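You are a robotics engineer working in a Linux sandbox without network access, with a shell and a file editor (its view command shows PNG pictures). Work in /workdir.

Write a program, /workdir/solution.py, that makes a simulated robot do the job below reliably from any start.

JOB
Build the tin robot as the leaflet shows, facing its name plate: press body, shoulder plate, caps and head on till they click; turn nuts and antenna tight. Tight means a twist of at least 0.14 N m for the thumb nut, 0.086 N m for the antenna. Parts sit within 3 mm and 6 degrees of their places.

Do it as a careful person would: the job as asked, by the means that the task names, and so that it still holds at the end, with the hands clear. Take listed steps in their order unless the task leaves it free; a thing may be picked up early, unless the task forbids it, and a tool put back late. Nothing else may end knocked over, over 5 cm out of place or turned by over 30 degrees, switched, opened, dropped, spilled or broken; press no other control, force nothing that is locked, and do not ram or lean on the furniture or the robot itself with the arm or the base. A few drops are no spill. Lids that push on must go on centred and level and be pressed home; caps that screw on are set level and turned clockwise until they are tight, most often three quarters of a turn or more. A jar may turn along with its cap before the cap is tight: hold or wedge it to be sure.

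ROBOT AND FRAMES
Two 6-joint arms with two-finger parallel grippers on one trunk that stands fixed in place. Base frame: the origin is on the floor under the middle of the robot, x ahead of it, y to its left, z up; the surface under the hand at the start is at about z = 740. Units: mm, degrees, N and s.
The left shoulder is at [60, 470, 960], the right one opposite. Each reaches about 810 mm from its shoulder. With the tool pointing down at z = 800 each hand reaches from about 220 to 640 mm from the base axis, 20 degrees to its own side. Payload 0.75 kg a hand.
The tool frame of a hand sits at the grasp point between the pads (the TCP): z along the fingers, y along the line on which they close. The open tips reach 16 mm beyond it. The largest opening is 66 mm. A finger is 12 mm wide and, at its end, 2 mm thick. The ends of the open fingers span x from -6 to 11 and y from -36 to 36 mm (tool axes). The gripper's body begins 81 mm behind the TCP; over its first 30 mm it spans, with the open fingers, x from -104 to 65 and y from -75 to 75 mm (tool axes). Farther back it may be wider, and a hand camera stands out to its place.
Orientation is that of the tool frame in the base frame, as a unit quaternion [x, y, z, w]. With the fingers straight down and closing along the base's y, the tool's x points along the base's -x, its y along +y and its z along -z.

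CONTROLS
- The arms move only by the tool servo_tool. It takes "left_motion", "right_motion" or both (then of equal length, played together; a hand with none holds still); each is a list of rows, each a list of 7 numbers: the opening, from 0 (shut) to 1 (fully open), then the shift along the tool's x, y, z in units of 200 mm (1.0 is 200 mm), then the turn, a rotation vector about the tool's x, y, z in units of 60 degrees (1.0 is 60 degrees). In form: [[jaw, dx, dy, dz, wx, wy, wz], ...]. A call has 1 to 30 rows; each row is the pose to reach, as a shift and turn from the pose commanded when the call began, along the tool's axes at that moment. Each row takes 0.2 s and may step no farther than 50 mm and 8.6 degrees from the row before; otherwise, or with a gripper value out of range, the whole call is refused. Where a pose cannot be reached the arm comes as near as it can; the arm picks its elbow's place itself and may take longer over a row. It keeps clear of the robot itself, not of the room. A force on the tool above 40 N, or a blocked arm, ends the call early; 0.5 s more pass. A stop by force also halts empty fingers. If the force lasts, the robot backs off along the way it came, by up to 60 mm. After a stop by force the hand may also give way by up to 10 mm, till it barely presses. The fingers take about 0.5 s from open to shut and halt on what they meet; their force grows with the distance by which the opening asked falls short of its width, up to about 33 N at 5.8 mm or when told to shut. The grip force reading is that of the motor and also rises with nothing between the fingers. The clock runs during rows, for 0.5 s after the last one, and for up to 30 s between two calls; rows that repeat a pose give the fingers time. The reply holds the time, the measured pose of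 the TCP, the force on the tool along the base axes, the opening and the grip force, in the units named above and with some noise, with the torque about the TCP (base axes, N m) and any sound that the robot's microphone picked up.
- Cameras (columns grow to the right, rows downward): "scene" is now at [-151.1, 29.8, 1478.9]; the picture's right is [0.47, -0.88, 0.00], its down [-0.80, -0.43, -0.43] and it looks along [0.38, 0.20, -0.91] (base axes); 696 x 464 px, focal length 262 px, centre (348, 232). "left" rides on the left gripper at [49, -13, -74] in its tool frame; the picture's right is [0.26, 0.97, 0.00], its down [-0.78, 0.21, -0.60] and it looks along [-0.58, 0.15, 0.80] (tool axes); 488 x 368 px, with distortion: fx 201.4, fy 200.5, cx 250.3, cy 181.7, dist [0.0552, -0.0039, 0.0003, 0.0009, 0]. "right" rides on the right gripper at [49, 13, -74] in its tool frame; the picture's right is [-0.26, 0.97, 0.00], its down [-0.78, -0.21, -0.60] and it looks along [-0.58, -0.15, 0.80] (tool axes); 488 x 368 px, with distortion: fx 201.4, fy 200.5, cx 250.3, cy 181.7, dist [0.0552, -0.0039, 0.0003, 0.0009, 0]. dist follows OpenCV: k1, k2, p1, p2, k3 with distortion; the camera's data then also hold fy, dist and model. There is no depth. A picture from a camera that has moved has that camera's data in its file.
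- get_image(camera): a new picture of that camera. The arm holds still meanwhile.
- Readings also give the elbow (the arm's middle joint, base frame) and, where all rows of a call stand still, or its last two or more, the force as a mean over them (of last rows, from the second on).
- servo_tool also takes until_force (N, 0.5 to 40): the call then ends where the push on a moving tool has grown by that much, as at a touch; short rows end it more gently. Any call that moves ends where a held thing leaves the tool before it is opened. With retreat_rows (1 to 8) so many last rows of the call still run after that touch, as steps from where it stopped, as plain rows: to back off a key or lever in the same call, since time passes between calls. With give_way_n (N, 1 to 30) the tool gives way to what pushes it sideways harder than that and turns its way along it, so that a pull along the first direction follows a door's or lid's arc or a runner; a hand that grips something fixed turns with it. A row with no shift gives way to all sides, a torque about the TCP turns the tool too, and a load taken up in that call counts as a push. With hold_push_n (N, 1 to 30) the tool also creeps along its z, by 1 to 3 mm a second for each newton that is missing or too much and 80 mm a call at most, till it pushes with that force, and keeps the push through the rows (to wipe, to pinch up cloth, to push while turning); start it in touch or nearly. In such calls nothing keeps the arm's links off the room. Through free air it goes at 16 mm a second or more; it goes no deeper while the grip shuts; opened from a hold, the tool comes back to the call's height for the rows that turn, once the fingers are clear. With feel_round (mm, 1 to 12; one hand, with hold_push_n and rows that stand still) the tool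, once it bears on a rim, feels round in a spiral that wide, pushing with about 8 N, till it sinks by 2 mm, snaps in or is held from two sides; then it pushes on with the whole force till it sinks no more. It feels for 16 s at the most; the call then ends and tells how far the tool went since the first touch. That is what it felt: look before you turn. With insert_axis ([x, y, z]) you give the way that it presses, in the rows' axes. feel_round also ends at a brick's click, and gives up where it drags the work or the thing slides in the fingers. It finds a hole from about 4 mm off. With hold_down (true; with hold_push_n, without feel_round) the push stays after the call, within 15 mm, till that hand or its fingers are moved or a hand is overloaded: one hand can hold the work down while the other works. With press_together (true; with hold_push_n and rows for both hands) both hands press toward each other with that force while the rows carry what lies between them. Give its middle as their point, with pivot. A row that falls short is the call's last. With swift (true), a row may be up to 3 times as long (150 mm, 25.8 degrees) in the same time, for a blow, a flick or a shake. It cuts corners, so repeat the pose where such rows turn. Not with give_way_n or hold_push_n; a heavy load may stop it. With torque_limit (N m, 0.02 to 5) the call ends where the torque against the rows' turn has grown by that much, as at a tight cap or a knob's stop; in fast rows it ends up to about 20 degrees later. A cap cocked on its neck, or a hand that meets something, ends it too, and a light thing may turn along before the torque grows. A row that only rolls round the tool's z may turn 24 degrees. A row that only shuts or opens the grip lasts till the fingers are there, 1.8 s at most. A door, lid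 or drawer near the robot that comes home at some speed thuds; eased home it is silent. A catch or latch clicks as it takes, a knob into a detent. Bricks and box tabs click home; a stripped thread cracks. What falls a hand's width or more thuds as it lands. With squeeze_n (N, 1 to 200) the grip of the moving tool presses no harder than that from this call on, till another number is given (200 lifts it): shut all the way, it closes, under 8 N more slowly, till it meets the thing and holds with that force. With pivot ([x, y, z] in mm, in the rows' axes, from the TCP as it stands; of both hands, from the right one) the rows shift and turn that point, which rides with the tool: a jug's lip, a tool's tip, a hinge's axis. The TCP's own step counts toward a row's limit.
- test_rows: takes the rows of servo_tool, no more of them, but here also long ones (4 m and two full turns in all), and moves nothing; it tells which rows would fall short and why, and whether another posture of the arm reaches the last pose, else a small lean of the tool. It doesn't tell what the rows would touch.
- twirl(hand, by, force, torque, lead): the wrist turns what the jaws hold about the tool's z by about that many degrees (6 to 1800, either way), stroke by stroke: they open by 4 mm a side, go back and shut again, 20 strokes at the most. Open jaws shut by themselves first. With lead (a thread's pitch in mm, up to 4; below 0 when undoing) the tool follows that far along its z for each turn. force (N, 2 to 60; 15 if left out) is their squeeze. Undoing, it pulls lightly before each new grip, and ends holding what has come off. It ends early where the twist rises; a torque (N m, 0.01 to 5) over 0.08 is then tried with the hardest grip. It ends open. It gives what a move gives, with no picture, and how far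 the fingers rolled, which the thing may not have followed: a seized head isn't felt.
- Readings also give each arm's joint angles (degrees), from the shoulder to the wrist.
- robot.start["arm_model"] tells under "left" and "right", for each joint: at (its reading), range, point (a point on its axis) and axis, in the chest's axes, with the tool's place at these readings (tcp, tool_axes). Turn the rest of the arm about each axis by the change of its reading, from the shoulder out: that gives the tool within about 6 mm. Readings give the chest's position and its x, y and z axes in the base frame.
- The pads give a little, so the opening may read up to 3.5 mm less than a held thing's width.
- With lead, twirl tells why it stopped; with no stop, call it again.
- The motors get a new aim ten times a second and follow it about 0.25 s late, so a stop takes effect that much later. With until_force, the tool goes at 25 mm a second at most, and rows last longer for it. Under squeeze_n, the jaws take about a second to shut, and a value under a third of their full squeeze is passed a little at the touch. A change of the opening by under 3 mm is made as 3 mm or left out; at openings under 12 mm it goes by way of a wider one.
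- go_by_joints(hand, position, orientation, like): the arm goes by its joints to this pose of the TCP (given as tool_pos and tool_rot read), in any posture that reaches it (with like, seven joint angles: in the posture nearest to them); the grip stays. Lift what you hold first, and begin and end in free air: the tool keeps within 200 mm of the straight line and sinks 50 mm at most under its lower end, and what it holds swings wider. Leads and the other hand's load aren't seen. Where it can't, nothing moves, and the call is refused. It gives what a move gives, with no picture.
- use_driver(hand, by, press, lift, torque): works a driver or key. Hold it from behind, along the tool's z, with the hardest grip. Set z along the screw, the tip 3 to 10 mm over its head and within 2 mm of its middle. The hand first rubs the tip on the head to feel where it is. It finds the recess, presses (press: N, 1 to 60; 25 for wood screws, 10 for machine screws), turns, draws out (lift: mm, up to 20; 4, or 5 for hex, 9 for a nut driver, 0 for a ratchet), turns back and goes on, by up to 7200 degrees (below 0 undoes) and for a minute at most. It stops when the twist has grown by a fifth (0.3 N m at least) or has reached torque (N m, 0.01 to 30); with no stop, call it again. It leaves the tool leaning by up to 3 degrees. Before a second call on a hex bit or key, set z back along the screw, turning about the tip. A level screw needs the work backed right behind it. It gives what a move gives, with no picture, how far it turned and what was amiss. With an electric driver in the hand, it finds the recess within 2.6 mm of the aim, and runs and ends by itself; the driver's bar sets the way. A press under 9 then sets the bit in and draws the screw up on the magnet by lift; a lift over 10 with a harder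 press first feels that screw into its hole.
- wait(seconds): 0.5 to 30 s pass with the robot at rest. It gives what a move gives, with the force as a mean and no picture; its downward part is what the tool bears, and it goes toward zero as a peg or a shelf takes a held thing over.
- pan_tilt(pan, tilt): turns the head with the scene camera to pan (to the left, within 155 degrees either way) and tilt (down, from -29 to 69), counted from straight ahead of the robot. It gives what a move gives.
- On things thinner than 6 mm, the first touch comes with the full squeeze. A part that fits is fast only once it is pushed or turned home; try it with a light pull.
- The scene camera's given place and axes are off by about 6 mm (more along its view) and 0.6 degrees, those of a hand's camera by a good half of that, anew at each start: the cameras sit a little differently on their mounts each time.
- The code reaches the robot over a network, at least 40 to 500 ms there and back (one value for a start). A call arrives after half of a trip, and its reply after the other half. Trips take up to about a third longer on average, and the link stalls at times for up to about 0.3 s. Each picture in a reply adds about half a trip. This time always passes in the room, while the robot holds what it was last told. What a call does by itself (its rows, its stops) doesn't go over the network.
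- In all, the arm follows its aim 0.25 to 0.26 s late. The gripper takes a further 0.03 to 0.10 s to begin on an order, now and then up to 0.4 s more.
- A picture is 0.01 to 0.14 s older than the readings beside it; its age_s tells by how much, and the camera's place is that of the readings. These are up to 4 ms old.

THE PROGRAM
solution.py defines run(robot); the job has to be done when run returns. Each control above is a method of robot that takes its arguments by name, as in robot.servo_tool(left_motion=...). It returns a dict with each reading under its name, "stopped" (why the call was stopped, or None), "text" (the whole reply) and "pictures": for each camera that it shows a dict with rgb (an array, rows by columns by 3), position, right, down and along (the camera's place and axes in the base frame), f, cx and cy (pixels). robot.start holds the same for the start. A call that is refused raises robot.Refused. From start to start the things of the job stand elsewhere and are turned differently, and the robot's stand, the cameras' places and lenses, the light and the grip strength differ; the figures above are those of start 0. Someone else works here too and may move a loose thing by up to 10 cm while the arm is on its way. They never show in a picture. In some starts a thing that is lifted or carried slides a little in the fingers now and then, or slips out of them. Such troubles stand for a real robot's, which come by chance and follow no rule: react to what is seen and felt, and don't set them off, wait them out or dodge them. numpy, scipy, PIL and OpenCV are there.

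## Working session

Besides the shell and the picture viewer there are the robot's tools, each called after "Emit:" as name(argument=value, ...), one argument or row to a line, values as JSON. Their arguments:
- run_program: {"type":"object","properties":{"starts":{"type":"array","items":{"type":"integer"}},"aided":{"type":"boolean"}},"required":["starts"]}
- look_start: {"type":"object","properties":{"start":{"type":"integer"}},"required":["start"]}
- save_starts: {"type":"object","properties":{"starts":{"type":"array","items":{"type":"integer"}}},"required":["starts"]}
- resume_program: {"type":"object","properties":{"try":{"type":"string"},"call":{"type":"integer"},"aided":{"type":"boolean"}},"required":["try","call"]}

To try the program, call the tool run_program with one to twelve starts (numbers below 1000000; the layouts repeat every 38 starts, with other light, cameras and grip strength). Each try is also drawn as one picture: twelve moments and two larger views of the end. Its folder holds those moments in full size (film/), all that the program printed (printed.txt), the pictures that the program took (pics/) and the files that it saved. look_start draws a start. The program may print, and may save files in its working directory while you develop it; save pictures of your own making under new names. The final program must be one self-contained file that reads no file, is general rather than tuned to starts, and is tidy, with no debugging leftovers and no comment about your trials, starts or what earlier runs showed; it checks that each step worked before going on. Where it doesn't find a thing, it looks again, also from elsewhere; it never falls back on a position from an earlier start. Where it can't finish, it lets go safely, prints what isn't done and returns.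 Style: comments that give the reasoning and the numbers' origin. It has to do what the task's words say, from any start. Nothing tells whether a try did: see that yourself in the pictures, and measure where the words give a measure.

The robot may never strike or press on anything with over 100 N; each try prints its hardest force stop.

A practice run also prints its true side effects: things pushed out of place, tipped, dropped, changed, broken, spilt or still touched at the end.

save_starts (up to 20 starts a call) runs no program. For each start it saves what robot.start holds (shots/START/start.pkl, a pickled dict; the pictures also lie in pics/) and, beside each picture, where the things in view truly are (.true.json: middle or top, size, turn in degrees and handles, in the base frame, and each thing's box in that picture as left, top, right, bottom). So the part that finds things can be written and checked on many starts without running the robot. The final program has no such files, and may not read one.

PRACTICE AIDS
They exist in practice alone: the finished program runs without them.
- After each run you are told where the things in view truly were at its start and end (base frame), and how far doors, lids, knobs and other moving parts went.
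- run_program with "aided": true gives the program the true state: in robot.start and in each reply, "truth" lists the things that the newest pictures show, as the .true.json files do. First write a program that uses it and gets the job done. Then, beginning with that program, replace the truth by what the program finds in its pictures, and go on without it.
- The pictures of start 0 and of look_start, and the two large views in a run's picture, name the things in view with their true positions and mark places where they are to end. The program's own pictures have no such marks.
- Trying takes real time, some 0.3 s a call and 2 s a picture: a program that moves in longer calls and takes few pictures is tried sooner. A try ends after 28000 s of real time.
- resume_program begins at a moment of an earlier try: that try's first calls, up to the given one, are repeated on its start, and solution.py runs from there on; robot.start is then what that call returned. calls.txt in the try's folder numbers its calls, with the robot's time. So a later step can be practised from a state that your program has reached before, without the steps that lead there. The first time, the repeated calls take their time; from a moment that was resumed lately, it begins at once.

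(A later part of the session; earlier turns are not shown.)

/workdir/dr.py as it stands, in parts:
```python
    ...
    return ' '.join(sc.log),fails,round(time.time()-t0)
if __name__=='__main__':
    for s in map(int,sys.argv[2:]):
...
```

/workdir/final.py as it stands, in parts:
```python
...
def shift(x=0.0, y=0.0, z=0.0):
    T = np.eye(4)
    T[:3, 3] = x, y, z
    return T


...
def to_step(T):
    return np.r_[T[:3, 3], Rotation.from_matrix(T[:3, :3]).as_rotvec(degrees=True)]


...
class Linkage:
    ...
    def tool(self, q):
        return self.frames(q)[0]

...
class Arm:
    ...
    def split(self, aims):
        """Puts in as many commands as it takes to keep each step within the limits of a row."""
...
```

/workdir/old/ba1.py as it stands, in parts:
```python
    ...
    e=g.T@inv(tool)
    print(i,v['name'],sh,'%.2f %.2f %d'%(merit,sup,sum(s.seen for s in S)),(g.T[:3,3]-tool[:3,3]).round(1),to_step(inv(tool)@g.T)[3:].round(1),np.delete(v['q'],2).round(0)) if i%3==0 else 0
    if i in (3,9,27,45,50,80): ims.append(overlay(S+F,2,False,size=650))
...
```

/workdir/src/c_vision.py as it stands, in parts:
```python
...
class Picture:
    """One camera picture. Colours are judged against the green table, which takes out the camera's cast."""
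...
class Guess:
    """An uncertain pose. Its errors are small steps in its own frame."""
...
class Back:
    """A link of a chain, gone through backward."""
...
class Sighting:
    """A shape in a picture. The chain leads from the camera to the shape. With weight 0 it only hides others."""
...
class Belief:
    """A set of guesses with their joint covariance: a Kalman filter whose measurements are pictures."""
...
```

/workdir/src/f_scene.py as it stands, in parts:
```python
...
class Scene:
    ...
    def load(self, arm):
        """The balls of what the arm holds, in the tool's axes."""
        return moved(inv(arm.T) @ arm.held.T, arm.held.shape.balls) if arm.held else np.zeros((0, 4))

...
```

View /workdir/v/a.png

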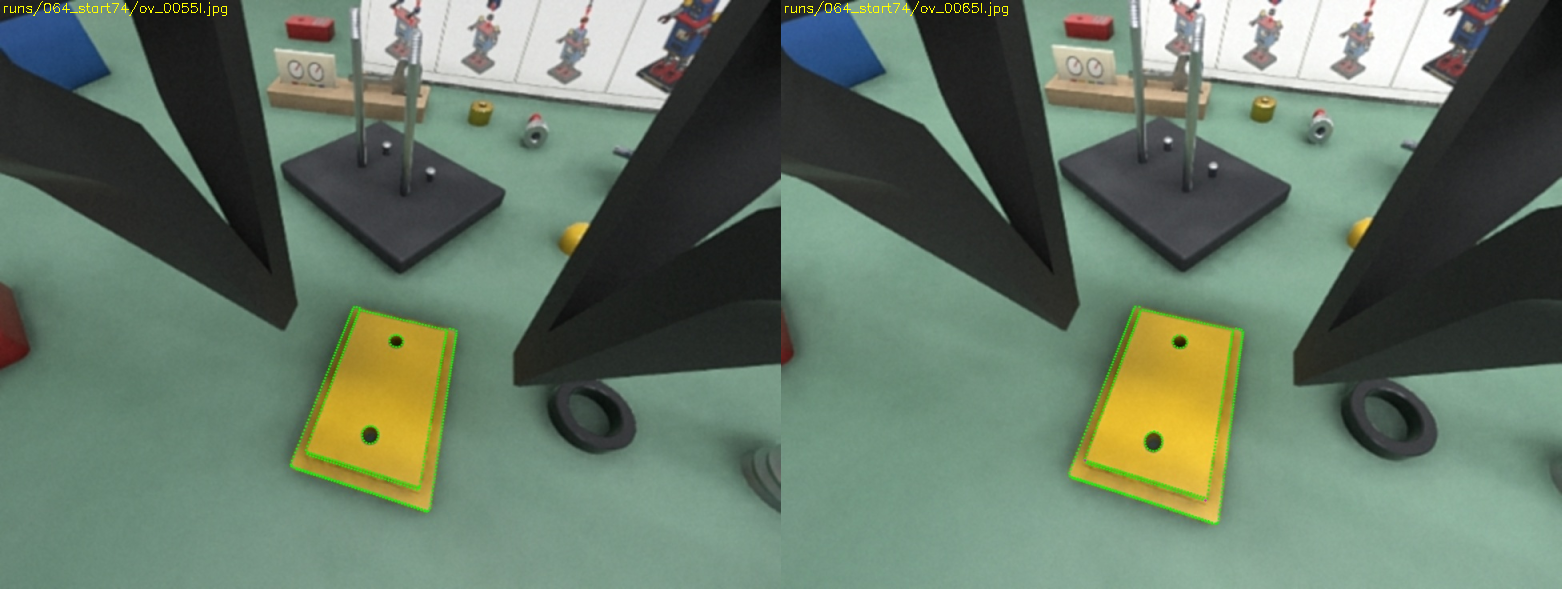

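```bash
cd /workdir && cat src/c_vision.py src/d_kin.py
```

```text
# ---------------------------------------------------------------------------
# Pictures and colours.
# ---------------------------------------------------------------------------

def ramp(x, zero, one):
    return np.clip((x - zero) / (one - zero), 0, 1)


class Picture:
    """One camera picture. Colours are judged against the green table, which takes out the camera's cast."""

    def __init__(self, data, table_tint=None):
        self.rgb = np.asarray(data['rgb'], np.float32)
        self.height, self.width = self.rgb.shape[:2]
        self.f = np.array([data['f'], data.get('fy', data['f'])])
        self.c = np.array([data['cx'], data['cy']]) - PIXEL_CENTRE
        self.dist = np.array(data.get('dist', np.zeros(5)), float)
        axes = np.c_[data['right'], data['down'], data['along']]
        self.read = pose(data['position'], Rotation.from_matrix(axes).as_matrix())
        logs = np.log(cv2.GaussianBlur(self.rgb, (0, 0), 0.6) + 12)
        tint = np.dstack([logs[..., 0] - logs[..., 1], logs[..., 2] - logs[..., 1], logs.mean(2)])
        some = tint[::4, ::4].reshape(-1, 3)
        green = some[(some[:, 0] + some[:, 1] < -0.2) & (np.abs(some[:, 0] - some[:, 1]) < 0.3) & (some[:, 2] > 4)]
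        self.table_tint = np.median(green, axis=0) if len(green) > 300 or table_tint is None else table_tint
        self.tint = tint - self.table_tint
        self.maps = {}

    def project(self, P):
        xy = P[..., :2] / np.maximum(P[..., 2:], 1)
        r2 = np.minimum((xy * xy).sum(-1, keepdims=True), 4)
        k1, k2, p1, p2, k3 = self.dist
        skew = 2 * xy * (xy @ [p2, p1])[..., None] + r2 * [p2, p1]
        return (xy * (1 + r2 * (k1 + r2 * (k2 + r2 * k3))) + skew) * self.f + self.c

    def rays(self, uv):
        uv = np.asarray(uv, float).reshape(-1, 2)
        P = np.c_[(uv - self.c) / self.f, np.ones(len(uv))] * 100
        for _ in range(5):
            P[:, :2] -= (self.project(P) - uv) / self.f * 85
        return P / np.linalg.norm(P, axis=1, keepdims=True)

    def inside(self, uv, border=3):
        return ((uv >= border) & (uv < [self.width - 1 - border, self.height - 1 - border])).all(-1)

    def likeness(self, colour):
        """How much each pixel looks like the colour, from 0 to 1."""
        if colour not in self.maps:
            self.maps[colour] = colour_likeness(colour, *np.moveaxis(self.tint, 2, 0)).astype(np.float32)
        return self.maps[colour]

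    def look_up(self, colours, uv):
        """The likeness at rows of points, each row with its own colour."""
        out = np.zeros(uv.shape[:-1], np.float32)
        for colour in np.unique(colours):
            rows = colours == colour
            out[rows] = sample(self.likeness(colour), uv[rows])
        return out


def sample(image, uv):
    flat = uv.reshape(len(uv), -1, 2).astype(np.float32)
    out = cv2.remap(image, flat, None, cv2.INTER_LINEAR, borderMode=cv2.BORDER_REPLICATE)
    return out.reshape(uv.shape[:-1] + image.shape[2:])


# The usual tints of the colours from TABLE to HOLE, in the measures of colour_likeness; the last is that of no part.
TINTS = np.array([(0, 0, 0), (1.1, 0.15, -0.35), (-0.24, 0.58, -0.3), (0.35, -0.7, -0.2), (0.35, -0.7, -0.2), (0.74, -0.4, -0.1),
                  (0.18, 0.15, -0.75), (0.18, 0.14, 0), (0.27, 0, 0.25), (0.35, -0.08, 0), (0.2, 0.1, -1.2), (0, 0, 0)])


def colour_likeness(colour, red, blue, light):
    """red and blue are the logarithms of R/G and B/G, light that of the brightness; the table has 0, 0, 0."""
    if colour == RED:
        return ramp(red, 0.3, 0.7) * ramp(blue, -0.3, -0.05)
    if colour == BLUE:
        return ramp(blue - red, 0.15, 0.5) * ramp(blue, 0.1, 0.3)
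    if colour in (YELLOW, BRASS):
        return ramp(red - blue, 0.2, 0.6) * ramp(blue, 0.05, -0.2)
    if colour == ORANGE:
        return ramp(red, 0.35, 0.6) * ramp(blue, 0.0, -0.25)
    if colour in (BLACK, FINGER):
        return ramp(light, -0.25, -0.7) * ramp(red + blue, 0.05, 0.2) * ramp(np.abs(red - blue), 0.4, 0.2)
    if colour == HOLE:
        return ramp(light, -0.1, -0.9)
    if colour == STEEL:
        return ramp(red + blue, 0.08, 0.25) * ramp(np.abs(red - blue), 0.3, 0.15) * ramp(light, -1.0, -0.6)
    if colour == CREAM:
        return ramp(red, 0.08, 0.18) * ramp(red, 0.42, 0.32) * ramp(red - blue, 0.08, 0.16) * ramp(light, -0.6, -0.3)
    if colour == WOOD:
        return ramp(red, 0.2, 0.33) * ramp(red, 0.75, 0.6) * ramp(blue, 0.12, 0.02) * ramp(blue, -0.5, -0.35)
    return ramp(np.hypot(red, blue), 0.2, 0.08) * ramp(light, -1.3, -0.9)


# ---------------------------------------------------------------------------
# Fitting shapes to pictures. Every pose that is not known exactly is a Guess
# in a Belief; a Sighting ties a shape to a picture through a chain of
# poses. The fit moves the guesses till the shapes' edges lie on the picture's.
# ---------------------------------------------------------------------------

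class Guess:
    """An uncertain pose. Its errors are small steps in its own frame."""

    def __init__(self, T):
        self.value = T.copy()

    def link(self):
        return self.value, np.eye(6)

    def move(self, step):
        self.value = self.value @ from_step(step)

    def away_from(self, value):
        return to_step(inv(value) @ self.value)


class Back:
    """A link of a chain, gone through backward."""

    def __init__(self, link):
        self.link = link


def follow(chain):
    """The product of a chain of poses, and how it steps (in the chain's first frame) with each guess in it."""
    T, slopes = np.eye(4), []
    for link in chain:
        backward = isinstance(link, Back)
        link = link.link if backward else link
        if isinstance(link, np.ndarray):
            T = T @ (inv(link) if backward else link)
            continue
        own, slope = link.link()
        if backward:
            slopes.append((link, -adjoint(T) @ slope))
            T = T @ inv(own)
        else:
            T = T @ own
            slopes.append((link, adjoint(T) @ slope))
    return T, slopes


class Sighting:
    """A shape in a picture. The chain leads from the camera to the shape. With weight 0 it only hides others."""

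    def __init__(self, picture, shape, chain, weight=1.0):
        self.picture, self.shape, self.chain, self.weight = picture, shape, chain, weight
        self.points = np.zeros((0, 3))
        self.support = self.seen = 0.0

    def place(self):
        self.T = follow(self.chain)[0]
        self.eye = inv(self.T)[:3, 3]
        centre = apply(self.T, self.shape.centre)
        self.way, self.cone = unit(centre), math.asin(min(self.shape.radius / np.linalg.norm(centre), 1))

    def may_cover(self, other):
        return self.cone > 1.5 or self.way @ other.way > math.cos(min(self.cone + other.cone + 0.03, math.pi))

    def cast(self, rays, margin=0.0):
        return self.shape.cast(self.eye, rays @ self.T[:3, :3], margin)

    def lay_points(self, others, spacing):
        """Spreads points along the edges that the camera can see, with the colours to expect on both sides."""
        picture, shape = self.picture, self.shape
        weights = shape.edge_weights(self.eye)
        edges = np.flatnonzero(weights)
        ends = apply(self.T, shape.ends[edges])
        ahead = ends[..., 2].min(1) > 10
        edges, ends = edges[ahead], picture.project(ends[ahead])
        lengths = np.linalg.norm(ends[:, 1] - ends[:, 0], axis=1) + 1e-9
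        marks = np.arange(spacing / 2, lengths.sum(), spacing)
        k = np.searchsorted(np.cumsum(lengths), marks)
        along = 1 - (np.cumsum(lengths)[k] - marks) / lengths[k]
        edges = edges[k]
        ways = shape.ends[edges, 1] - shape.ends[edges, 0]
        points = shape.ends[edges, 0] + along[:, None] * ways
        P = apply(self.T, points)
        uv = picture.project(P)
        tangents = picture.project(apply(self.T, points + 0.01 * ways)) - uv
        normals = tangents[:, ::-1] * [1, -1] / (np.linalg.norm(tangents, axis=1, keepdims=True) + 1e-12)
        inward = picture.project(apply(self.T, shape.middles[edges])) - uv
        normals *= np.where((normals * inward).sum(1) > 0, -1, 1)[:, None]
        distance = np.linalg.norm(P, axis=1)
        rays = np.concatenate([picture.rays(uv + d * normals) for d in (-1.5, 1.5)])
        depth, colour = np.full(len(rays), np.inf), np.full(len(rays), TABLE)
        keep = picture.inside(uv)
        for other in others:
            d, c = other.cast(rays)
            colour[d < depth] = c[d < depth]
            depth = np.minimum(depth, d)
            # A finger's outline is less sure than a part's, so points keep 1 mm clear of it.
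            margin = 1.0 if other.shape.solid_colours[0] == FINGER and other is not self else -0.15
            keep &= other.cast(P / distance[:, None], margin)[0] > distance - 0.3
        depth, colour = depth.reshape(2, -1), colour.reshape(2, -1)
        # Next to the outline of something nearer, the picture's edge would be that thing's.
        keep &= (depth > distance - 8).all(0) | (colour == shape.colours[edges]).all(0) & (depth > distance - 25).all(0)
        keep &= colour[1] != FINGER
        self.inner = np.where(shape.printed[edges] | np.isinf(depth[0]), shape.colours[edges], colour[0])[keep]
        self.outer = colour[1][keep]
        self.edges, self.along = edges[keep], along[keep]
        self.points, self.uv, self.normals = points[keep], uv[keep], normals[keep]
        self.weights = weights[self.edges] * self.weight * spacing / 3

    def find_edges(self, reach):
        """Looks across each point for the three likeliest edges: strong ones that part the right colours."""
        if not len(self.points):
            return
        steps = np.arange(-reach - 2, reach + 2.1, 0.5)
        across = self.uv[:, None] + steps[:, None] * self.normals[:, None]
        beside = (self.normals[:, ::-1] * [1, -1])[:, None]
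        rgb = sum(sample(self.picture.rgb, across + d * beside) for d in (-1, 0, 1)) / 3
        slope = np.linalg.norm(rgb[:, 5:-3] - rgb[:, 3:-5] + rgb[:, 6:-2] - rgb[:, 2:-6], axis=2) / 3
        inner, outer = (self.picture.look_up(c, across) for c in (self.inner, self.outer))
        parts = np.maximum(inner[:, :-8] - inner[:, 8:], 0) + np.maximum(outer[:, 8:] - outer[:, :-8], 0)
        # Where no table shows beyond an outline, the background is unknown and only the inner colour can tell.
        unknown = (self.outer == TABLE) & (outer[:, len(steps) // 2:].max(1) < 0.5)
        parts += 0.55 * inner[:, :-8] * unknown[:, None]
        fits = np.where((self.inner == self.outer)[:, None], 0.1 + 0.3 * (inner[:, :-8] + inner[:, 8:]),
                        0.1 + 0.9 * np.minimum(parts, 1))
        score = slope ** 2 / (slope ** 2 + 10 ** 2) * fits
        before, at, after = slope[:, :-2], slope[:, 1:-1], slope[:, 2:]
        score = score[:, 1:-1] * (at >= before) * (at > after) * (0.5 + 0.5 * at / (at.max(1, keepdims=True) + 1e-6))
        offsets = steps[5:-5] + 0.25 * (before - after) / np.minimum(before - 2 * at + after, -1e-6)
        best = np.argsort(-score, axis=1)[:, :3]
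        self.scores = np.take_along_axis(score, best, 1)
        self.offsets = np.where(self.scores > 0, np.take_along_axis(offsets, best, 1), 0)

    def pull(self, width):
        """The normal equations for a step in the camera's frame; edges beyond `width` pixels fade out."""
        T, slopes = follow(self.chain)
        P = apply(T, self.points)
        gaps = self.offsets - ((self.picture.project(P) - self.uv) * self.normals).sum(1)[:, None]
        odds = self.scores * np.exp(-0.5 * (gaps / width) ** 2)
        shares = odds / (odds.sum(1, keepdims=True) + 0.15)
        n = self.normals * self.picture.f / P[:, 2:]
        g = np.c_[n, -(n * P[:, :2]).sum(1) / P[:, 2]]
        # The last three columns stand for errors that all points share: a swollen outline and a small shift.
        J = np.c_[g, np.cross(P, g) * RAD, np.full(len(P), SWELL), self.normals * SLIDE]
        w = self.weights / max(EDGE_NOISE, 0.5 * width) ** 2
        self.shares = shares.sum(1)
        self.gaps = (shares * gaps).sum(1) / (self.shares + 1e-9)
        self.seen = self.weights.sum() / self.weight
        self.support = (self.weights * self.shares).sum() / self.weights.sum()
        H, b = (J.T * (w * self.shares)) @ J, J.T @ (w * self.shares * self.gaps)
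        shared = H[:6, 6:] @ np.linalg.inv(H[6:, 6:] + np.eye(3))
        return H[:6, :6] - shared @ H[6:, :6], b[:6] - shared @ b[6:], slopes


def lay_out(sightings, spacing):
    for s in sightings:
        s.place()
    active = [s for s in sightings if s.weight]
    for s in active:
        s.lay_points([o for o in sightings if o.picture is s.picture and o.may_cover(s)], spacing)
    return [s for s in active if len(s.points)]


class Belief:
    """A set of guesses with their joint covariance: a Kalman filter whose measurements are pictures."""

    def __init__(self, *pairs):
        self.slots, self.cov = {}, np.zeros((0, 0))
        for guess, spread in pairs:
            self.add(guess, spread)

    def add(self, guess, spread):
        self.slots[guess] = len(self.cov) + np.arange(len(spread))
        self.cov = np.pad(self.cov, (0, len(spread)))
        self.loosen(guess, spread)
        return guess

    def drop(self, guess):
        gone = self.slots.pop(guess, None)
        if gone is not None:
            self.cov = np.delete(np.delete(self.cov, gone, 0), gone, 1)
            self.slots = {g: k - len(gone) * (k[0] > gone[0]) for g, k in self.slots.items()}

    def loosen(self, guess, spread, keep=1.0):
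        """Scales what is known of the guess by `keep` and adds fresh doubt."""
        k = self.slots[guess]
        self.cov[k] *= np.reshape(keep, (-1, 1))
        self.cov[:, k] *= keep
        self.cov[k, k] += np.square(spread) + 1e-8

    def rows(self, slopes):
        S = np.zeros((6, len(self.cov)))
        for guess, slope in slopes:
            if guess in self.slots:
                S[:, self.slots[guess]] += slope
        return S

    def doubt(self, chain):
        """The covariance of a chain's product, as a step in its last frame."""
        T, slopes = follow(chain)
        S = adjoint(inv(T)) @ self.rows(slopes)
        return S @ self.cov @ S.T

    def save(self):
        return {g: g.value for g in self.slots}, dict(self.slots), self.cov.copy()

    def restore(self, saved):
        for guess, value in saved[0].items():
            guess.value = value
        self.slots, self.cov = dict(saved[1]), saved[2].copy()

    def fit(self, sightings, reaches):
        """Moves the guesses to fit the pictures, searching `reaches` pixels wide in turn."""
        before, firmness = {g: g.value for g in self.slots}, np.linalg.inv(self.cov)
        for reach in reaches:
            active = lay_out(sightings, 4 if reach > 4 else 2.5)
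            for s in active:
                s.find_edges(reach)
            for width in np.geomspace(0.5 * reach, max(0.2 * reach, 0.9), 4):
                away = np.concatenate([g.away_from(value) for g, value in before.items()])
                H, b = firmness.copy(), -firmness @ away
                for s in active:
                    own_H, own_b, slopes = s.pull(width)
                    S = self.rows(slopes)
                    H += S.T @ own_H @ S
                    b += S.T @ own_b
                step = np.linalg.solve(H, b)
                for guess, k in self.slots.items():
                    guess.move(step[k])
        self.cov = np.linalg.inv(H)
        self.cov = (self.cov + self.cov.T) / 2

    def jump(self, saved):
        """How far the guesses have moved since they were saved, in standard deviations."""
        away = np.concatenate([guess.away_from(value) for guess, value in saved[0].items()])
        return math.sqrt(away @ np.linalg.solve(saved[2], away))

    def pin(self, chain, T, spread):
        """Takes it as measured that the chain's product is T, to within the spread."""
        now, slopes = follow(chain)
        S = adjoint(inv(now)) @ self.rows(slopes)
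        gain = self.cov @ S.T @ np.linalg.inv(S @ self.cov @ S.T + np.diag(np.square(spread)))
        step = gain @ to_step(inv(now) @ T)
        for guess, k in self.slots.items():
            guess.move(step[k])
        self.cov = self.cov - gain @ S @ self.cov


def best_shift(sightings, reach, step=2):
    """The shift in the picture that best puts the sightings' outlines between the right colours, and its merit."""
    active = lay_out(sightings, 4)
    if not active:
        return np.zeros(2), 0.0
    picture = active[0].picture
    uv, normals, inner, outer = (np.concatenate([getattr(s, k) for s in active])
                                 for k in ('uv', 'normals', 'inner', 'outer'))
    use = np.flatnonzero(inner != outer)
    if not len(use):
        return np.zeros(2), 0.0
    use = use[::1 + len(use) // 150]
    grid = np.arange(-reach, reach + 1, step)
    shifts = np.stack(np.meshgrid(grid, grid), -1).reshape(-1, 2)
    within, without = (uv[use, None] + d * normals[use, None] + shifts for d in (-2.5, 2.5))
    merit = (picture.look_up(inner[use], within) - picture.look_up(inner[use], without)
             + picture.look_up(outer[use], without) - picture.look_up(outer[use], within)).mean(0) / 2
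    best = np.argmax(merit * (1 - 0.15 * (shifts ** 2).sum(1) / reach ** 2))
    return shifts[best], float(merit[best])


# ---------------------------------------------------------------------------
# The arm's geometry, and how its true pose differs from its readings.
# ---------------------------------------------------------------------------

class Linkage:
    """Forward and inverse kinematics of one arm, with the lengths taken from robot.start['arm_model']."""

    def __init__(self, start, side):
        model = start['arm_model'][side]
        joints = [0, 1, 3, 4, 5, 6]     # The third entry is a joint that this arm doesn't have.
        points, at = np.array(model['point'])[joints], np.array(model['at'])[joints]
        self.limits = np.array(model['range'], float)[joints]
        self.sign = np.sign(model['axis'][0][2])
        self.shoulder = points[1] + [0, 0, round(start['chest position'][2], -1)]
        self.upper, self.fore, self.hand = np.linalg.norm(
            [points[2] - points[1], points[4] - points[2], model['tcp'] - points[4]], axis=1)
        upper = points[2] - points[1]
        self.kink = math.degrees(math.atan2(upper[:2] @ turn(Z, self.sign * at[0])[:2, 0], upper[2])) - at[1]

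    def frames(self, q):
        """The tool's pose, and the axes of the six joints with a point on each."""
        waist = turn(Z, self.sign * q[0])
        elbow = self.shoulder + (waist @ turn(Y, q[1] + self.kink))[:3, 2] * self.upper
        forearm = waist @ turn(Y, q[1] + q[2] - 90) @ turn(X, self.sign * q[3])
        wrist = elbow + forearm[:3, 0] * self.fore
        axes = forearm @ turn(Y, q[4] + 90) @ turn(Z, self.sign * q[5])
        return (pose(wrist + axes[:3, 2] * self.hand, axes),
                np.array([self.sign * Z, waist[:3, 1], waist[:3, 1], self.sign * forearm[:3, 0], forearm[:3, 1],
                          self.sign * axes[:3, 2]]),
                np.array([self.shoulder, self.shoulder, elbow, wrist, wrist, wrist]))

    def tool(self, q):
        return self.frames(q)[0]

    def slopes(self, q):
        """The tool's pose, and its step along its own axes for one degree of each joint."""
        T, axes, points = self.frames(q)
        R = T[:3, :3]
        return T, np.r_[R.T @ np.cross(axes, T[:3, 3] - points).T * RAD, R.T @ axes.T]

    def sag_and_drag(self, q):
        """How far each joint settles from its command under the arm's weight, and how far friction makes it trail.

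        Both are in degrees, and grow with the levers of the elbow, the wrist and the tool about the joint."""
        T, axes, points = self.frames(q)
        masses = np.array([points[2], points[3], T[:3, 3]])
        levers = np.cross(masses[None] - points[:, None], axes[:, None])[..., 2] / 300
        load, elbow_load = levers[1] @ [0.3, 0.5, 0.5], levers[2] @ [0, 0.5, 0.5]
        return (np.array([0, 0.69 * load + 0.05, 0.5 * elbow_load + 0.1, 1.1 * levers[3, 2], 0.5 * levers[4, 2] + 0.08, 0]),
                np.array([0.34, 0.3 + 0.33 * abs(load), 0.5, 0.17, 0.1, 0.26]))

    def solve(self, T):
        """The joint angles that reach the pose with the elbow up: one set for each way that the wrist can bend."""
        wrist = T[:3, 3] - T[:3, 2] * self.hand - self.shoulder
        span = np.linalg.norm(wrist)
        if not 60 < span < self.upper + self.fore - 1:
            return []
        lift = math.acos((self.upper ** 2 + span ** 2 - self.fore ** 2) / (2 * self.upper * span)) / RAD
        bend = math.acos((self.upper ** 2 + self.fore ** 2 - span ** 2) / (2 * self.upper * self.fore)) / RAD
        waist = heading(wrist)
        shoulder, elbow = angle_between(wrist, Z) - lift - self.kink, 180 - bend + self.kink
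        M = (turn(Z, waist) @ turn(Y, shoulder + elbow - 90))[:3, :3].T @ T[:3, :3]
        pitch = angle_between(M[:, 2], X)
        first, last = heading([-M[2, 2], M[1, 2]]), heading([M[0, 0] * -1, M[0, 1]])
        found = []
        for flip in (0, 180):
            found.append(wrap(np.array([self.sign * waist, shoulder, elbow, self.sign * (first + flip),
                                        -pitch if flip else pitch, self.sign * (last + flip)])))
        return sorted(found, key=lambda q: abs(q[3]))


class TrueTool:
    """The true pose of a tool, as a guess of 24 numbers: what the six joints' readings lack, how the arm's
    foot and the hand are off, and a small rest that holds only near the present posture."""

    SPREAD = [1, 1, 1, 3, 3, 3] + [8, 8, 8, 0.5, 0.5, 0.5] + [1, 1, 1, 0.4, 0.4, 0.4] + [0.6, 0.6, 0.6, 0.2, 0.2, 0.2]

    def __init__(self, linkage):
        self.linkage = linkage
        self.value = np.zeros(24)
        self.q = self.known = None

    def move(self, step):
        self.value = self.value + step

    def away_from(self, value):
        return self.value - value

    def at(self, q):
        """The true pose of the tool at these readings, and how it steps with the 24 numbers."""
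        T, by_joint = self.linkage.slopes(q + self.value[:6])
        foot = shift(*self.linkage.shoulder)
        T = foot @ from_step(self.value[6:12]) @ inv(foot) @ T @ from_step(self.value[12:18] + self.value[18:])
        return T, np.c_[by_joint, adjoint(inv(T) @ foot), np.eye(6), np.eye(6)]

    def link(self):
        if self.known is None or self.known[0] is not self.value or self.known[1] is not self.q:
            self.known = self.value, self.q, self.at(self.q)
        return self.known[2]

    def readings(self, T, margin=0.0):
        """The joint readings at which the true tool has this pose."""
        foot = shift(*self.linkage.shoulder)
        T = foot @ inv(from_step(self.value[6:12])) @ inv(foot) @ T @ inv(from_step(self.value[12:18] + self.value[18:]))
        found = [q - self.value[:6] for q in self.linkage.solve(T)]
        # The shoulder's limit is what ends the reach on the table, so less is kept in hand there.
        margin = margin * np.array([1, 0.25, 1, 1, 1, 1])
        low, high = self.linkage.limits.T
        return [q for q in found if (q > low + margin).all() and (q < high - margin).all()]
```

```bash
cd /workdir && cat > t.py <<'E'
from rp import *
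import sys
G.quiet=True
def fing(sc,arm):
    g=Guess(arm.mount.value); B=Belief((g,[2.5,2.5,3.5,.3,.3,.3]))
    S=[Sighting(arm.picture,FINGERS[s],[Back(g),shift(0,s*arm.opening/2,0)]) for s in BOTH]
    B.fit(S,(14,8,4,2)); return to_step(inv(arm.told_mount)@g.value).round(1),np.round([s.support for s in S],2)
for run in sys.argv[1:]:
    fs=sorted(glob.glob('runs/%s/ck_*.pkl'%run),key=lambda f:int(f.split('_')[-1][:-4]))
    for f in fs[:30:2]:
        sc=load(f[5:]); a=sc.left
        print(f[5:],to_step(inv(a.told_mount)@a.mount.value).round(1),np.sqrt(np.diag(sc.belief.cov))[sc.belief.slots[a.mount]].round(1)[:3],a.tool.value[:18].round(1),*fing(sc,a))
E
python t.py 064_start74 064_start44 2>&1 | sed 's/  */ /g' | cut -c1-260
```

```text
064_start74/ck_8.pkl [ 2.9 0.1 -3.2 0.2 0.4 -0.4] [0.4 0.2 0.2] [0. 0. 0. 0. 0. 0. 0. 0. 0. 0. 0. 0. 0. 0. 0. 0. 0. 0.] [ 4.8 -2.2 5. 0.1 0.4 0.1] [0.77 0.82]
064_start74/ck_12.pkl [ 3. 0.1 -3.2 0.2 0.4 -0.4] [0.4 0.2 0.2] [ 0. 0.3 0.1 -1.5 -2.5 -5.2 -0.5 -1. -6. -0.1 0.2 -0. -0. 0.1 0.1 0.1 -0. 0.1] [ 4.9 -2.4 5.5 0.1 0.3 0.1] [0.84 0.84]
064_start74/ck_16.pkl [ 3. 0.1 -3.2 0.2 0.4 -0.4] [0.4 0.2 0.2] [ 0.2 0.3 0.2 -1.4 -2.2 -5.2 -1.2 -1.9 -6.7 -0. 0.1 -0. -0.1 0.2 0.1 0.1 -0. 0.1] [ 5. -2.3 5.1 0.1 0.3 0.1] [0.78 0.81]
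064_start74/ck_20.pkl [ 3. 0.1 -3.2 0.3 0.4 -0.3] [0.4 0.2 0.2] [ 0.2 0.3 -0.4 -1.6 -1.6 -4.9 -1.5 -2.1 -8.5 -0. 0.2 -0.1 -0.2 0.2 0.2 0.1 0.1 0.1] [ 5.1 -1.9 4.4 0.1 0.3 0.2] [0.71 0.75]
064_start74/ck_25.pkl [ 3. 0.1 -3.1 0.3 0.4 -0.4] [0.4 0.2 0.2] [ 0.5 0.3 -0.5 -1.7 -1.6 -4.9 -5.2 -2.7 -7.5 -0. 0.1 -0.1 -0.3 0.1 1.6 0.2 0.2 0.1] [ 5.2 -1.7 4. 0.1 0.2 0.2] [0.67 0.72]
064_start74/ck_30.pkl [ 3. 0.1 -3.1 0.3 0.4 -0.4] [0.4 0.2 0.2] [ 0.3 0.3 -0.5 -1.7 -1.6 -4.9 -5.3 -5.3 -7.3 -0.1 0.1 -0. -0.3 0. 1.6 0.1 0.2 0.1] [ 5. -2.3 5.3 0.1 0.3 0.1] [0.81 0.81]
064_start74/ck_35.pkl [ 3.1 0.1 -3.1 0.3 0.4 -0.3] [0.4 0.2 0.2] [ 0.2 0.1 -0.5 -1.7 -1.4 -4.9 -6.3 -5.4 -8.1 0.1 0.2 -0. -0.5 0.2 1.7 0.2 0.3 0.1] [ 5. -2.2 5. 0.1 0.3 0.1] [0.8 0.81]
064_start74/ck_39.pkl [ 3.1 0.1 -3.1 0.3 0.4 -0.3] [0.4 0.2 0.2] [ 0.2 0.1 -0.6 -1.7 -1.4 -4.9 -6.6 -5.5 -8.3 0.2 0.1 -0.1 -0.6 0.3 1.8 0.2 0.3 0.1] [ 4.9 -2.5 5.5 0.1 0.3 0.1] [0.75 0.8 ]
064_start74/ck_43.pkl [ 3. 0.1 -3.1 0.3 0.4 -0.4] [0.4 0.2 0.2] [ 0.1 -0. -0.7 -1.6 -1. -5. -6.2 -5.7 -8.1 0.3 0.3 -0.1 -1. 0.2 1.9 0.2 0. 0.1] [ 5.3 -1.8 4.2 0.1 0.1 0.2] [0.75 0.72]
064_start74/ck_47.pkl [ 3. 0. -3.1 0.2 0.4 -0.4] [0.4 0.2 0.2] [ 0.1 0.2 -0.5 -1.4 -0.9 -5.1 -5.8 -4.6 -6.3 0.2 0.1 -0.1 -3.1 0.5 2.6 0. -0.2 0.1] [7. 1.1 1.1 1. 0.1 1.5] [0.78 0.15]
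064_start74/ck_52.pkl [ 3. 0. -3. 0.2 0.4 -0.4] [0.4 0.2 0.2] [ 0.1 0.1 -0.4 -1.3 -0.9 -5.1 -5.9 -4.2 -6. 0.2 0.2 -0. -3.2 0.3 2.9 0. -0.2 0.1] [ 5. -2.2 5.1 0.1 0.3 0.1] [0.76 0.81]
064_start74/ck_69.pkl [ 3. 0. -3. 0.2 0.4 -0.4] [0.4 0.2 0.2] [ 0.1 0. -0.5 -1.3 -0.9 -5.1 -5.4 -4.1 -6.3 0.2 0.2 -0.1 -3.1 0.5 3.2 0. -0.2 0.1] [ 1. -0.4 2.5 0. 0.1 -1. ] [0.31 0.07]
064_start74/ck_84.pkl [ 3. 0. -3. 0.2 0.4 -0.4] [0.4 0.2 0.2] [ 0.2 0. -0.5 -1.3 -0.9 -5.1 -5.4 -4.1 -6.4 0.2 0.1 -0.1 -3.1 0.5 3.2 0. -0.2 0.1] [ 1.6 1.7 -1.7 -0.1 0.4 0.3] [0.1 0.12]
064_start74/ck_95.pkl [ 3. 0. -3. 0.2 0.4 -0.4] [0.4 0.2 0.2] [ 0.2 0. -0.5 -1.3 -0.9 -5.2 -5.4 -3.8 -6.5 0.2 0.2 -0.1 -3.2 0.6 3.1 0. -0.2 0.1] [ 5. -2.3 5.2 0.1 0.3 0.1] [0.78 0.84]
064_start74/ck_103.pkl [ 3. 0. -3. 0.2 0.4 -0.4] [0.4 0.2 0.2] [ 0.2 -0. -0.5 -1.4 -0.8 -5.1 -5.1 -3.6 -6.1 0.2 0.2 -0.1 -3.1 0.7 3.5 0.1 -0.2 0.1] [ 0.4 0.1 3.2 0.2 0.3 -0.4] [0.32 0.18]
064_start44/ck_8.pkl [-0.3 -0.4 2.9 -0.3 0.2 1.3] [0.4 0.3 0.2] [0. 0. 0. 0. 0. 0. 0. 0. 0. 0. 0. 0. 0. 0. 0. 0. 0. 0.] [ 2.7 -1.7 6.3 -1.6 0.3 3.3] [0.15 0.51]
064_start44/ck_12.pkl [-0.3 -0.3 2.9 -0.3 0.2 1.3] [0.4 0.3 0.2] [ 0.3 0.1 -0.2 -4.6 -2.5 3.1 -2.3 -1.5 -1.7 -0.1 0.1 -0.1 -0. 0. -0. 0.1 0.1 -0.1] [ 1.8 0.2 5.5 -0.3 -0.4 1.6] [0.1 0.56]
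064_start44/ck_16.pkl [-0.2 -0.5 3. -0.4 0.2 1.3] [0.4 0.3 0.2] [ 0.2 0.8 -0.7 -4.8 -2.6 3.4 -1.1 -0.4 -3.3 -0.1 0.1 -0. -2.3 1.5 0.1 0.2 -0.2 -0.1] [ 1.9 1.2 3.9 -0.7 0.1 1.8] [0.1 0.53]
064_start44/ck_20.pkl [-0.2 -0.5 3. -0.4 0.1 1.3] [0.4 0.3 0.2] [ 0.4 0.4 -0.4 -5. -2.8 3.1 -2.9 -4.2 -3.7 -0.2 0.2 -0.1 -3.1 1.9 0.2 0.3 -0.2 -0.1] [1.3 3.6 4.5 0.2 0.2 0.2] [0.52 0.75]
064_start44/ck_24.pkl [-0.1 -0.4 3. -0.4 0.1 1.3] [0.4 0.3 0.2] [ 0.4 0.4 -0.6 -5. -2.7 2.8 -4.6 -3.5 -4. 0. 0.2 -0.1 -3.9 2. 0.4 0.4 -0.1 -0. ] [2.8 2.6 8.4 0. 0.2 0.7] [0.79 0.61]
064_start44/ck_29.pkl [-0.1 -0.4 3. -0.4 0.1 1.3] [0.4 0.3 0.2] [ 0.4 0.5 -0.7 -5. -2.7 2.7 -5.3 -3.4 -4.1 0.1 0.2 -0. -4. 2. 0.4 0.4 -0. -0. ] [ 2.4 2.7 7.5 -0. 0.6 0.7] [0.71 0.5 ]
064_start44/ck_33.pkl [-0.1 -0.4 3. -0.4 0.1 1.3] [0.4 0.3 0.2] [ 0.4 0.4 -0.6 -5. -2.7 2.6 -5.5 -2.9 -3.7 0.2 0.3 -0. -4.1 2.2 0.4 0.4 -0.1 -0. ] [2.9 2.8 8.3 0.2 0.3 0.9] [0.76 0.48]
064_start44/ck_38.pkl [-0.1 -0.5 3. -0.4 0.1 1.3] [0.4 0.3 0.2] [ 0.8 0.2 -0.2 -5. -2.9 2.8 -5. -1.4 -2.9 0.2 0.3 -0.2 -4.3 2.2 0.5 0.4 -0.1 -0.1] [2.9 2.7 8.4 0.1 0.2 0.8] [0.76 0.52]
064_start44/ck_42.pkl [-0.1 -0.5 3. -0.4 0.1 1.3] [0.4 0.3 0.2] [ 0.8 0.2 -0.3 -5. -2.9 2.8 -4.4 -1.7 -3. 0.2 0.3 -0.1 -4.3 2.2 0.5 0.4 -0.1 -0.1] [2.9 2.8 8.3 0.2 0.3 0.8] [0.75 0.5 ]
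064_start44/ck_46.pkl [-0.1 -0.4 3. -0.4 0.1 1.3] [0.4 0.3 0.2] [ 0.9 0.2 -0.3 -5. -2.9 2.8 -3.8 -0.7 -3. 0.2 0.2 -0.2 -4.4 2.2 0.5 0.4 -0. -0. ] [2.1 3.1 7.4 0.2 0.9 1.1] [0.59 0.37]
064_start44/ck_50.pkl [-0.1 -0.4 3. -0.4 0.1 1.3] [0.4 0.3 0.2] [ 0.9 0.2 -0.3 -5. -2.9 2.8 -3.9 -0.6 -2.9 0.2 0.2 -0.2 -4.4 2.2 0.5 0.4 -0. -0. ] [3. 3.2 7.8 0.3 0.4 1. ] [0.74 0.38]
064_start44/ck_54.pkl [-0.1 -0.4 3. -0.4 0.1 1.3] [0.4 0.3 0.2] [ 0.9 0.2 -0.2 -5. -2.9 2.8 -4. -0.9 -2.9 0.2 0.2 -0.2 -4.4 2.2 0.5 0.4 -0. -0. ] [2.6 3. 8. 0.2 0.5 1. ] [0.66 0.42]
064_start44/ck_59.pkl [-0.1 -0.4 3. -0.4 0.1 1.3] [0.4 0.3 0.2] [ 0.9 0.2 -0.2 -5. -3. 2.8 -4.1 -1.2 -2.9 0.2 0.3 -0.2 -4.4 2.2 0.5 0.4 -0. -0.1] [2.9 3.2 7.8 0.3 0.4 1. ] [0.72 0.37]
064_start44/ck_63.pkl [-0.1 -0.4 3. -0.4 0.1 1.3] [0.4 0.3 0.2] [ 0.9 0.2 -0.2 -5. -3. 2.8 -4. -1.1 -2.9 0.2 0.3 -0.2 -4.4 2.2 0.5 0.4 -0. -0.1] [2.6 3.3 7.4 0.2 0.6 1.1] [0.63 0.36]
064_start44/ck_67.pkl [-0.1 -0.4 3. -0.4 0.1 1.3] [0.4 0.3 0.2] [ 1. 0.2 -0.2 -5. -3. 2.8 -4.3 -0.5 -2.8 0.2 0.3 -0.2 -4.4 2.2 0.5 0.4 -0.1 -0.1] [3. 3.3 7.7 0.3 0.3 1.1] [0.74 0.36]
```

```bash
cd /workdir && cat > t11.py <<'E'
from rp import *
import sys
from multiprocessing import Pool
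G.quiet=True
fs={}
for f in glob.glob('shots/*/pics/000_left.png')+glob.glob('runs/*/pics/000_left.png'):
    n=f.split('/')[1].split('start')[-1]
    fs.setdefault(n,f)
fs=[g for f in fs.values() for g in (f,f.replace('left','right'))]
nom={}
for side,y,r,d,a in (('left',-13,[.26,.97,0],[-.78,.21,-.6],[-.58,.15,.8]),('right',13,[-.26,.97,0],[-.78,-.21,-.6],[-.58,-.15,.8])):
    sc=load('064_start74/ck_8.pkl'); nom[side]=getattr(sc,side).told_mount
def one(f):
    d=json.load(open(f[:-4]+'.json')); d['rgb']=np.array(Image.open(f).convert('RGB')); pic=Picture(d)
    M=nom['left' if 'left' in f.split('/')[-1] else 'right']; out=[]
    t=time.time()
    for o in [(0,0,0)]+list(product((-4,4),(-4,4),(-6,6)))+[(0,0,-7),(0,0,7)]:
        g=Guess(M@shift(*o)); B=Belief((g,[3.5,3.5,5,.3,.3,.3]))
        S=[Sighting(pic,FINGERS[s],[Back(g),shift(0,s*33,0)]) for s in BOTH]
        B.fit(S,(14,8,4,2)); B=Belief((g,[3.5,3.5,5,.3,.3,.3])); B.fit(S,(8,4,2))
        out.append((sum(s.support for s in S)/2,min(s.support for s in S),to_step(inv(M)@g.value)))
    return f,out,time.time()-t
if __name__=='__main__':
    R=Pool(2).map(one,fs); import pickle; pickle.dump(R,open('t11.pkl','wb'))
    print(len(R),np.mean([r[2] for r in R]))
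    for f,out,t in R:
        b=max(out,key=lambda o:o[0]); n=sum(np.abs(o[2][:3]-b[2][:3]).max()<1 for o in out)
        if b[1]<.72 or n<3 or np.abs(out[0][2][:3]-b[2][:3]).max()>1: print(f,'%.2f %.2f'%b[:2],b[2].round(1),n,'first %.2f'%out[0][0])
    X=np.array([max(out,key=lambda o:o[0])[2] for f,out,t in R]); print(X.mean(0),X.std(0),np.abs(X).max(0))
E
export OMP_NUM_THREADS=1; time python t11.py 2>&1 | sed 's/  */ /g'
```

```text
156 0.6966629593800275
shots/35/pics/000_left.png 0.83 0.82 [-2.1 0.2 -1.3 -0. -0.1 -0.3] 6 first 0.81
shots/29/pics/000_left.png 0.79 0.73 [-0.9 2. 6.8 0.4 -0.4 0.4] 1 first 0.73
shots/3802/pics/000_right.png 0.77 0.72 [ 4.4 0.3 0.2 0.4 -0.3 0.7] 5 first 0.77
shots/7/pics/000_right.png 0.79 0.75 [ 2.1 -1.1 -5.1 0. 0.3 0.1] 4 first 0.45
shots/20/pics/000_left.png 0.84 0.84 [ 1.1 1.8 2.6 -0.2 0.2 -0. ] 2 first 0.82
shots/18/pics/000_right.png 0.86 0.86 [-2.6 -0.7 10.8 0.2 -0.4 0.1] 2 first 0.64
shots/37/pics/000_right.png 0.76 0.76 [ 0.7 2.4 -5.1 -0.1 -0.2 0. ] 3 first 0.72
runs/062_start4215/pics/000_right.png 0.78 0.77 [-1.1 3.2 1.4 -0. -0.1 0.1] 1 first 0.77
runs/064_start44/pics/000_left.png 0.83 0.82 [ 3. 2.8 10.2 0. 0.4 0.5] 2 first 0.28
runs/061_start4199/pics/000_right.png 0.74 0.68 [ 5.5 0.7 -1.7 0. 0.4 0.1] 5 first 0.72
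runs/060_start1003/pics/000_left.png 0.83 0.83 [ 1.3 3.9 7.2 0.4 0.2 -0.3] 4 first 0.34
runs/060_start1003/pics/000_right.png 0.82 0.80 [-2.3 -4.4 -0.6 0.3 -0.3 0.2] 2 first 0.74
runs/064_start74/pics/000_left.png 0.85 0.85 [ 5.2 -2.5 5.6 0.1 0.2 0.2] 4 first 0.63
[ 0.24 0.49 0.09 0.16 -0.02 0.07] [2.01 1.71 3.62 0.23 0.31 0.26] [ 5.5 4.44 10.8 0.67 0.77 0.66]
real	0m57.486s
user	1m49.864s
sys	0m0.388s
```

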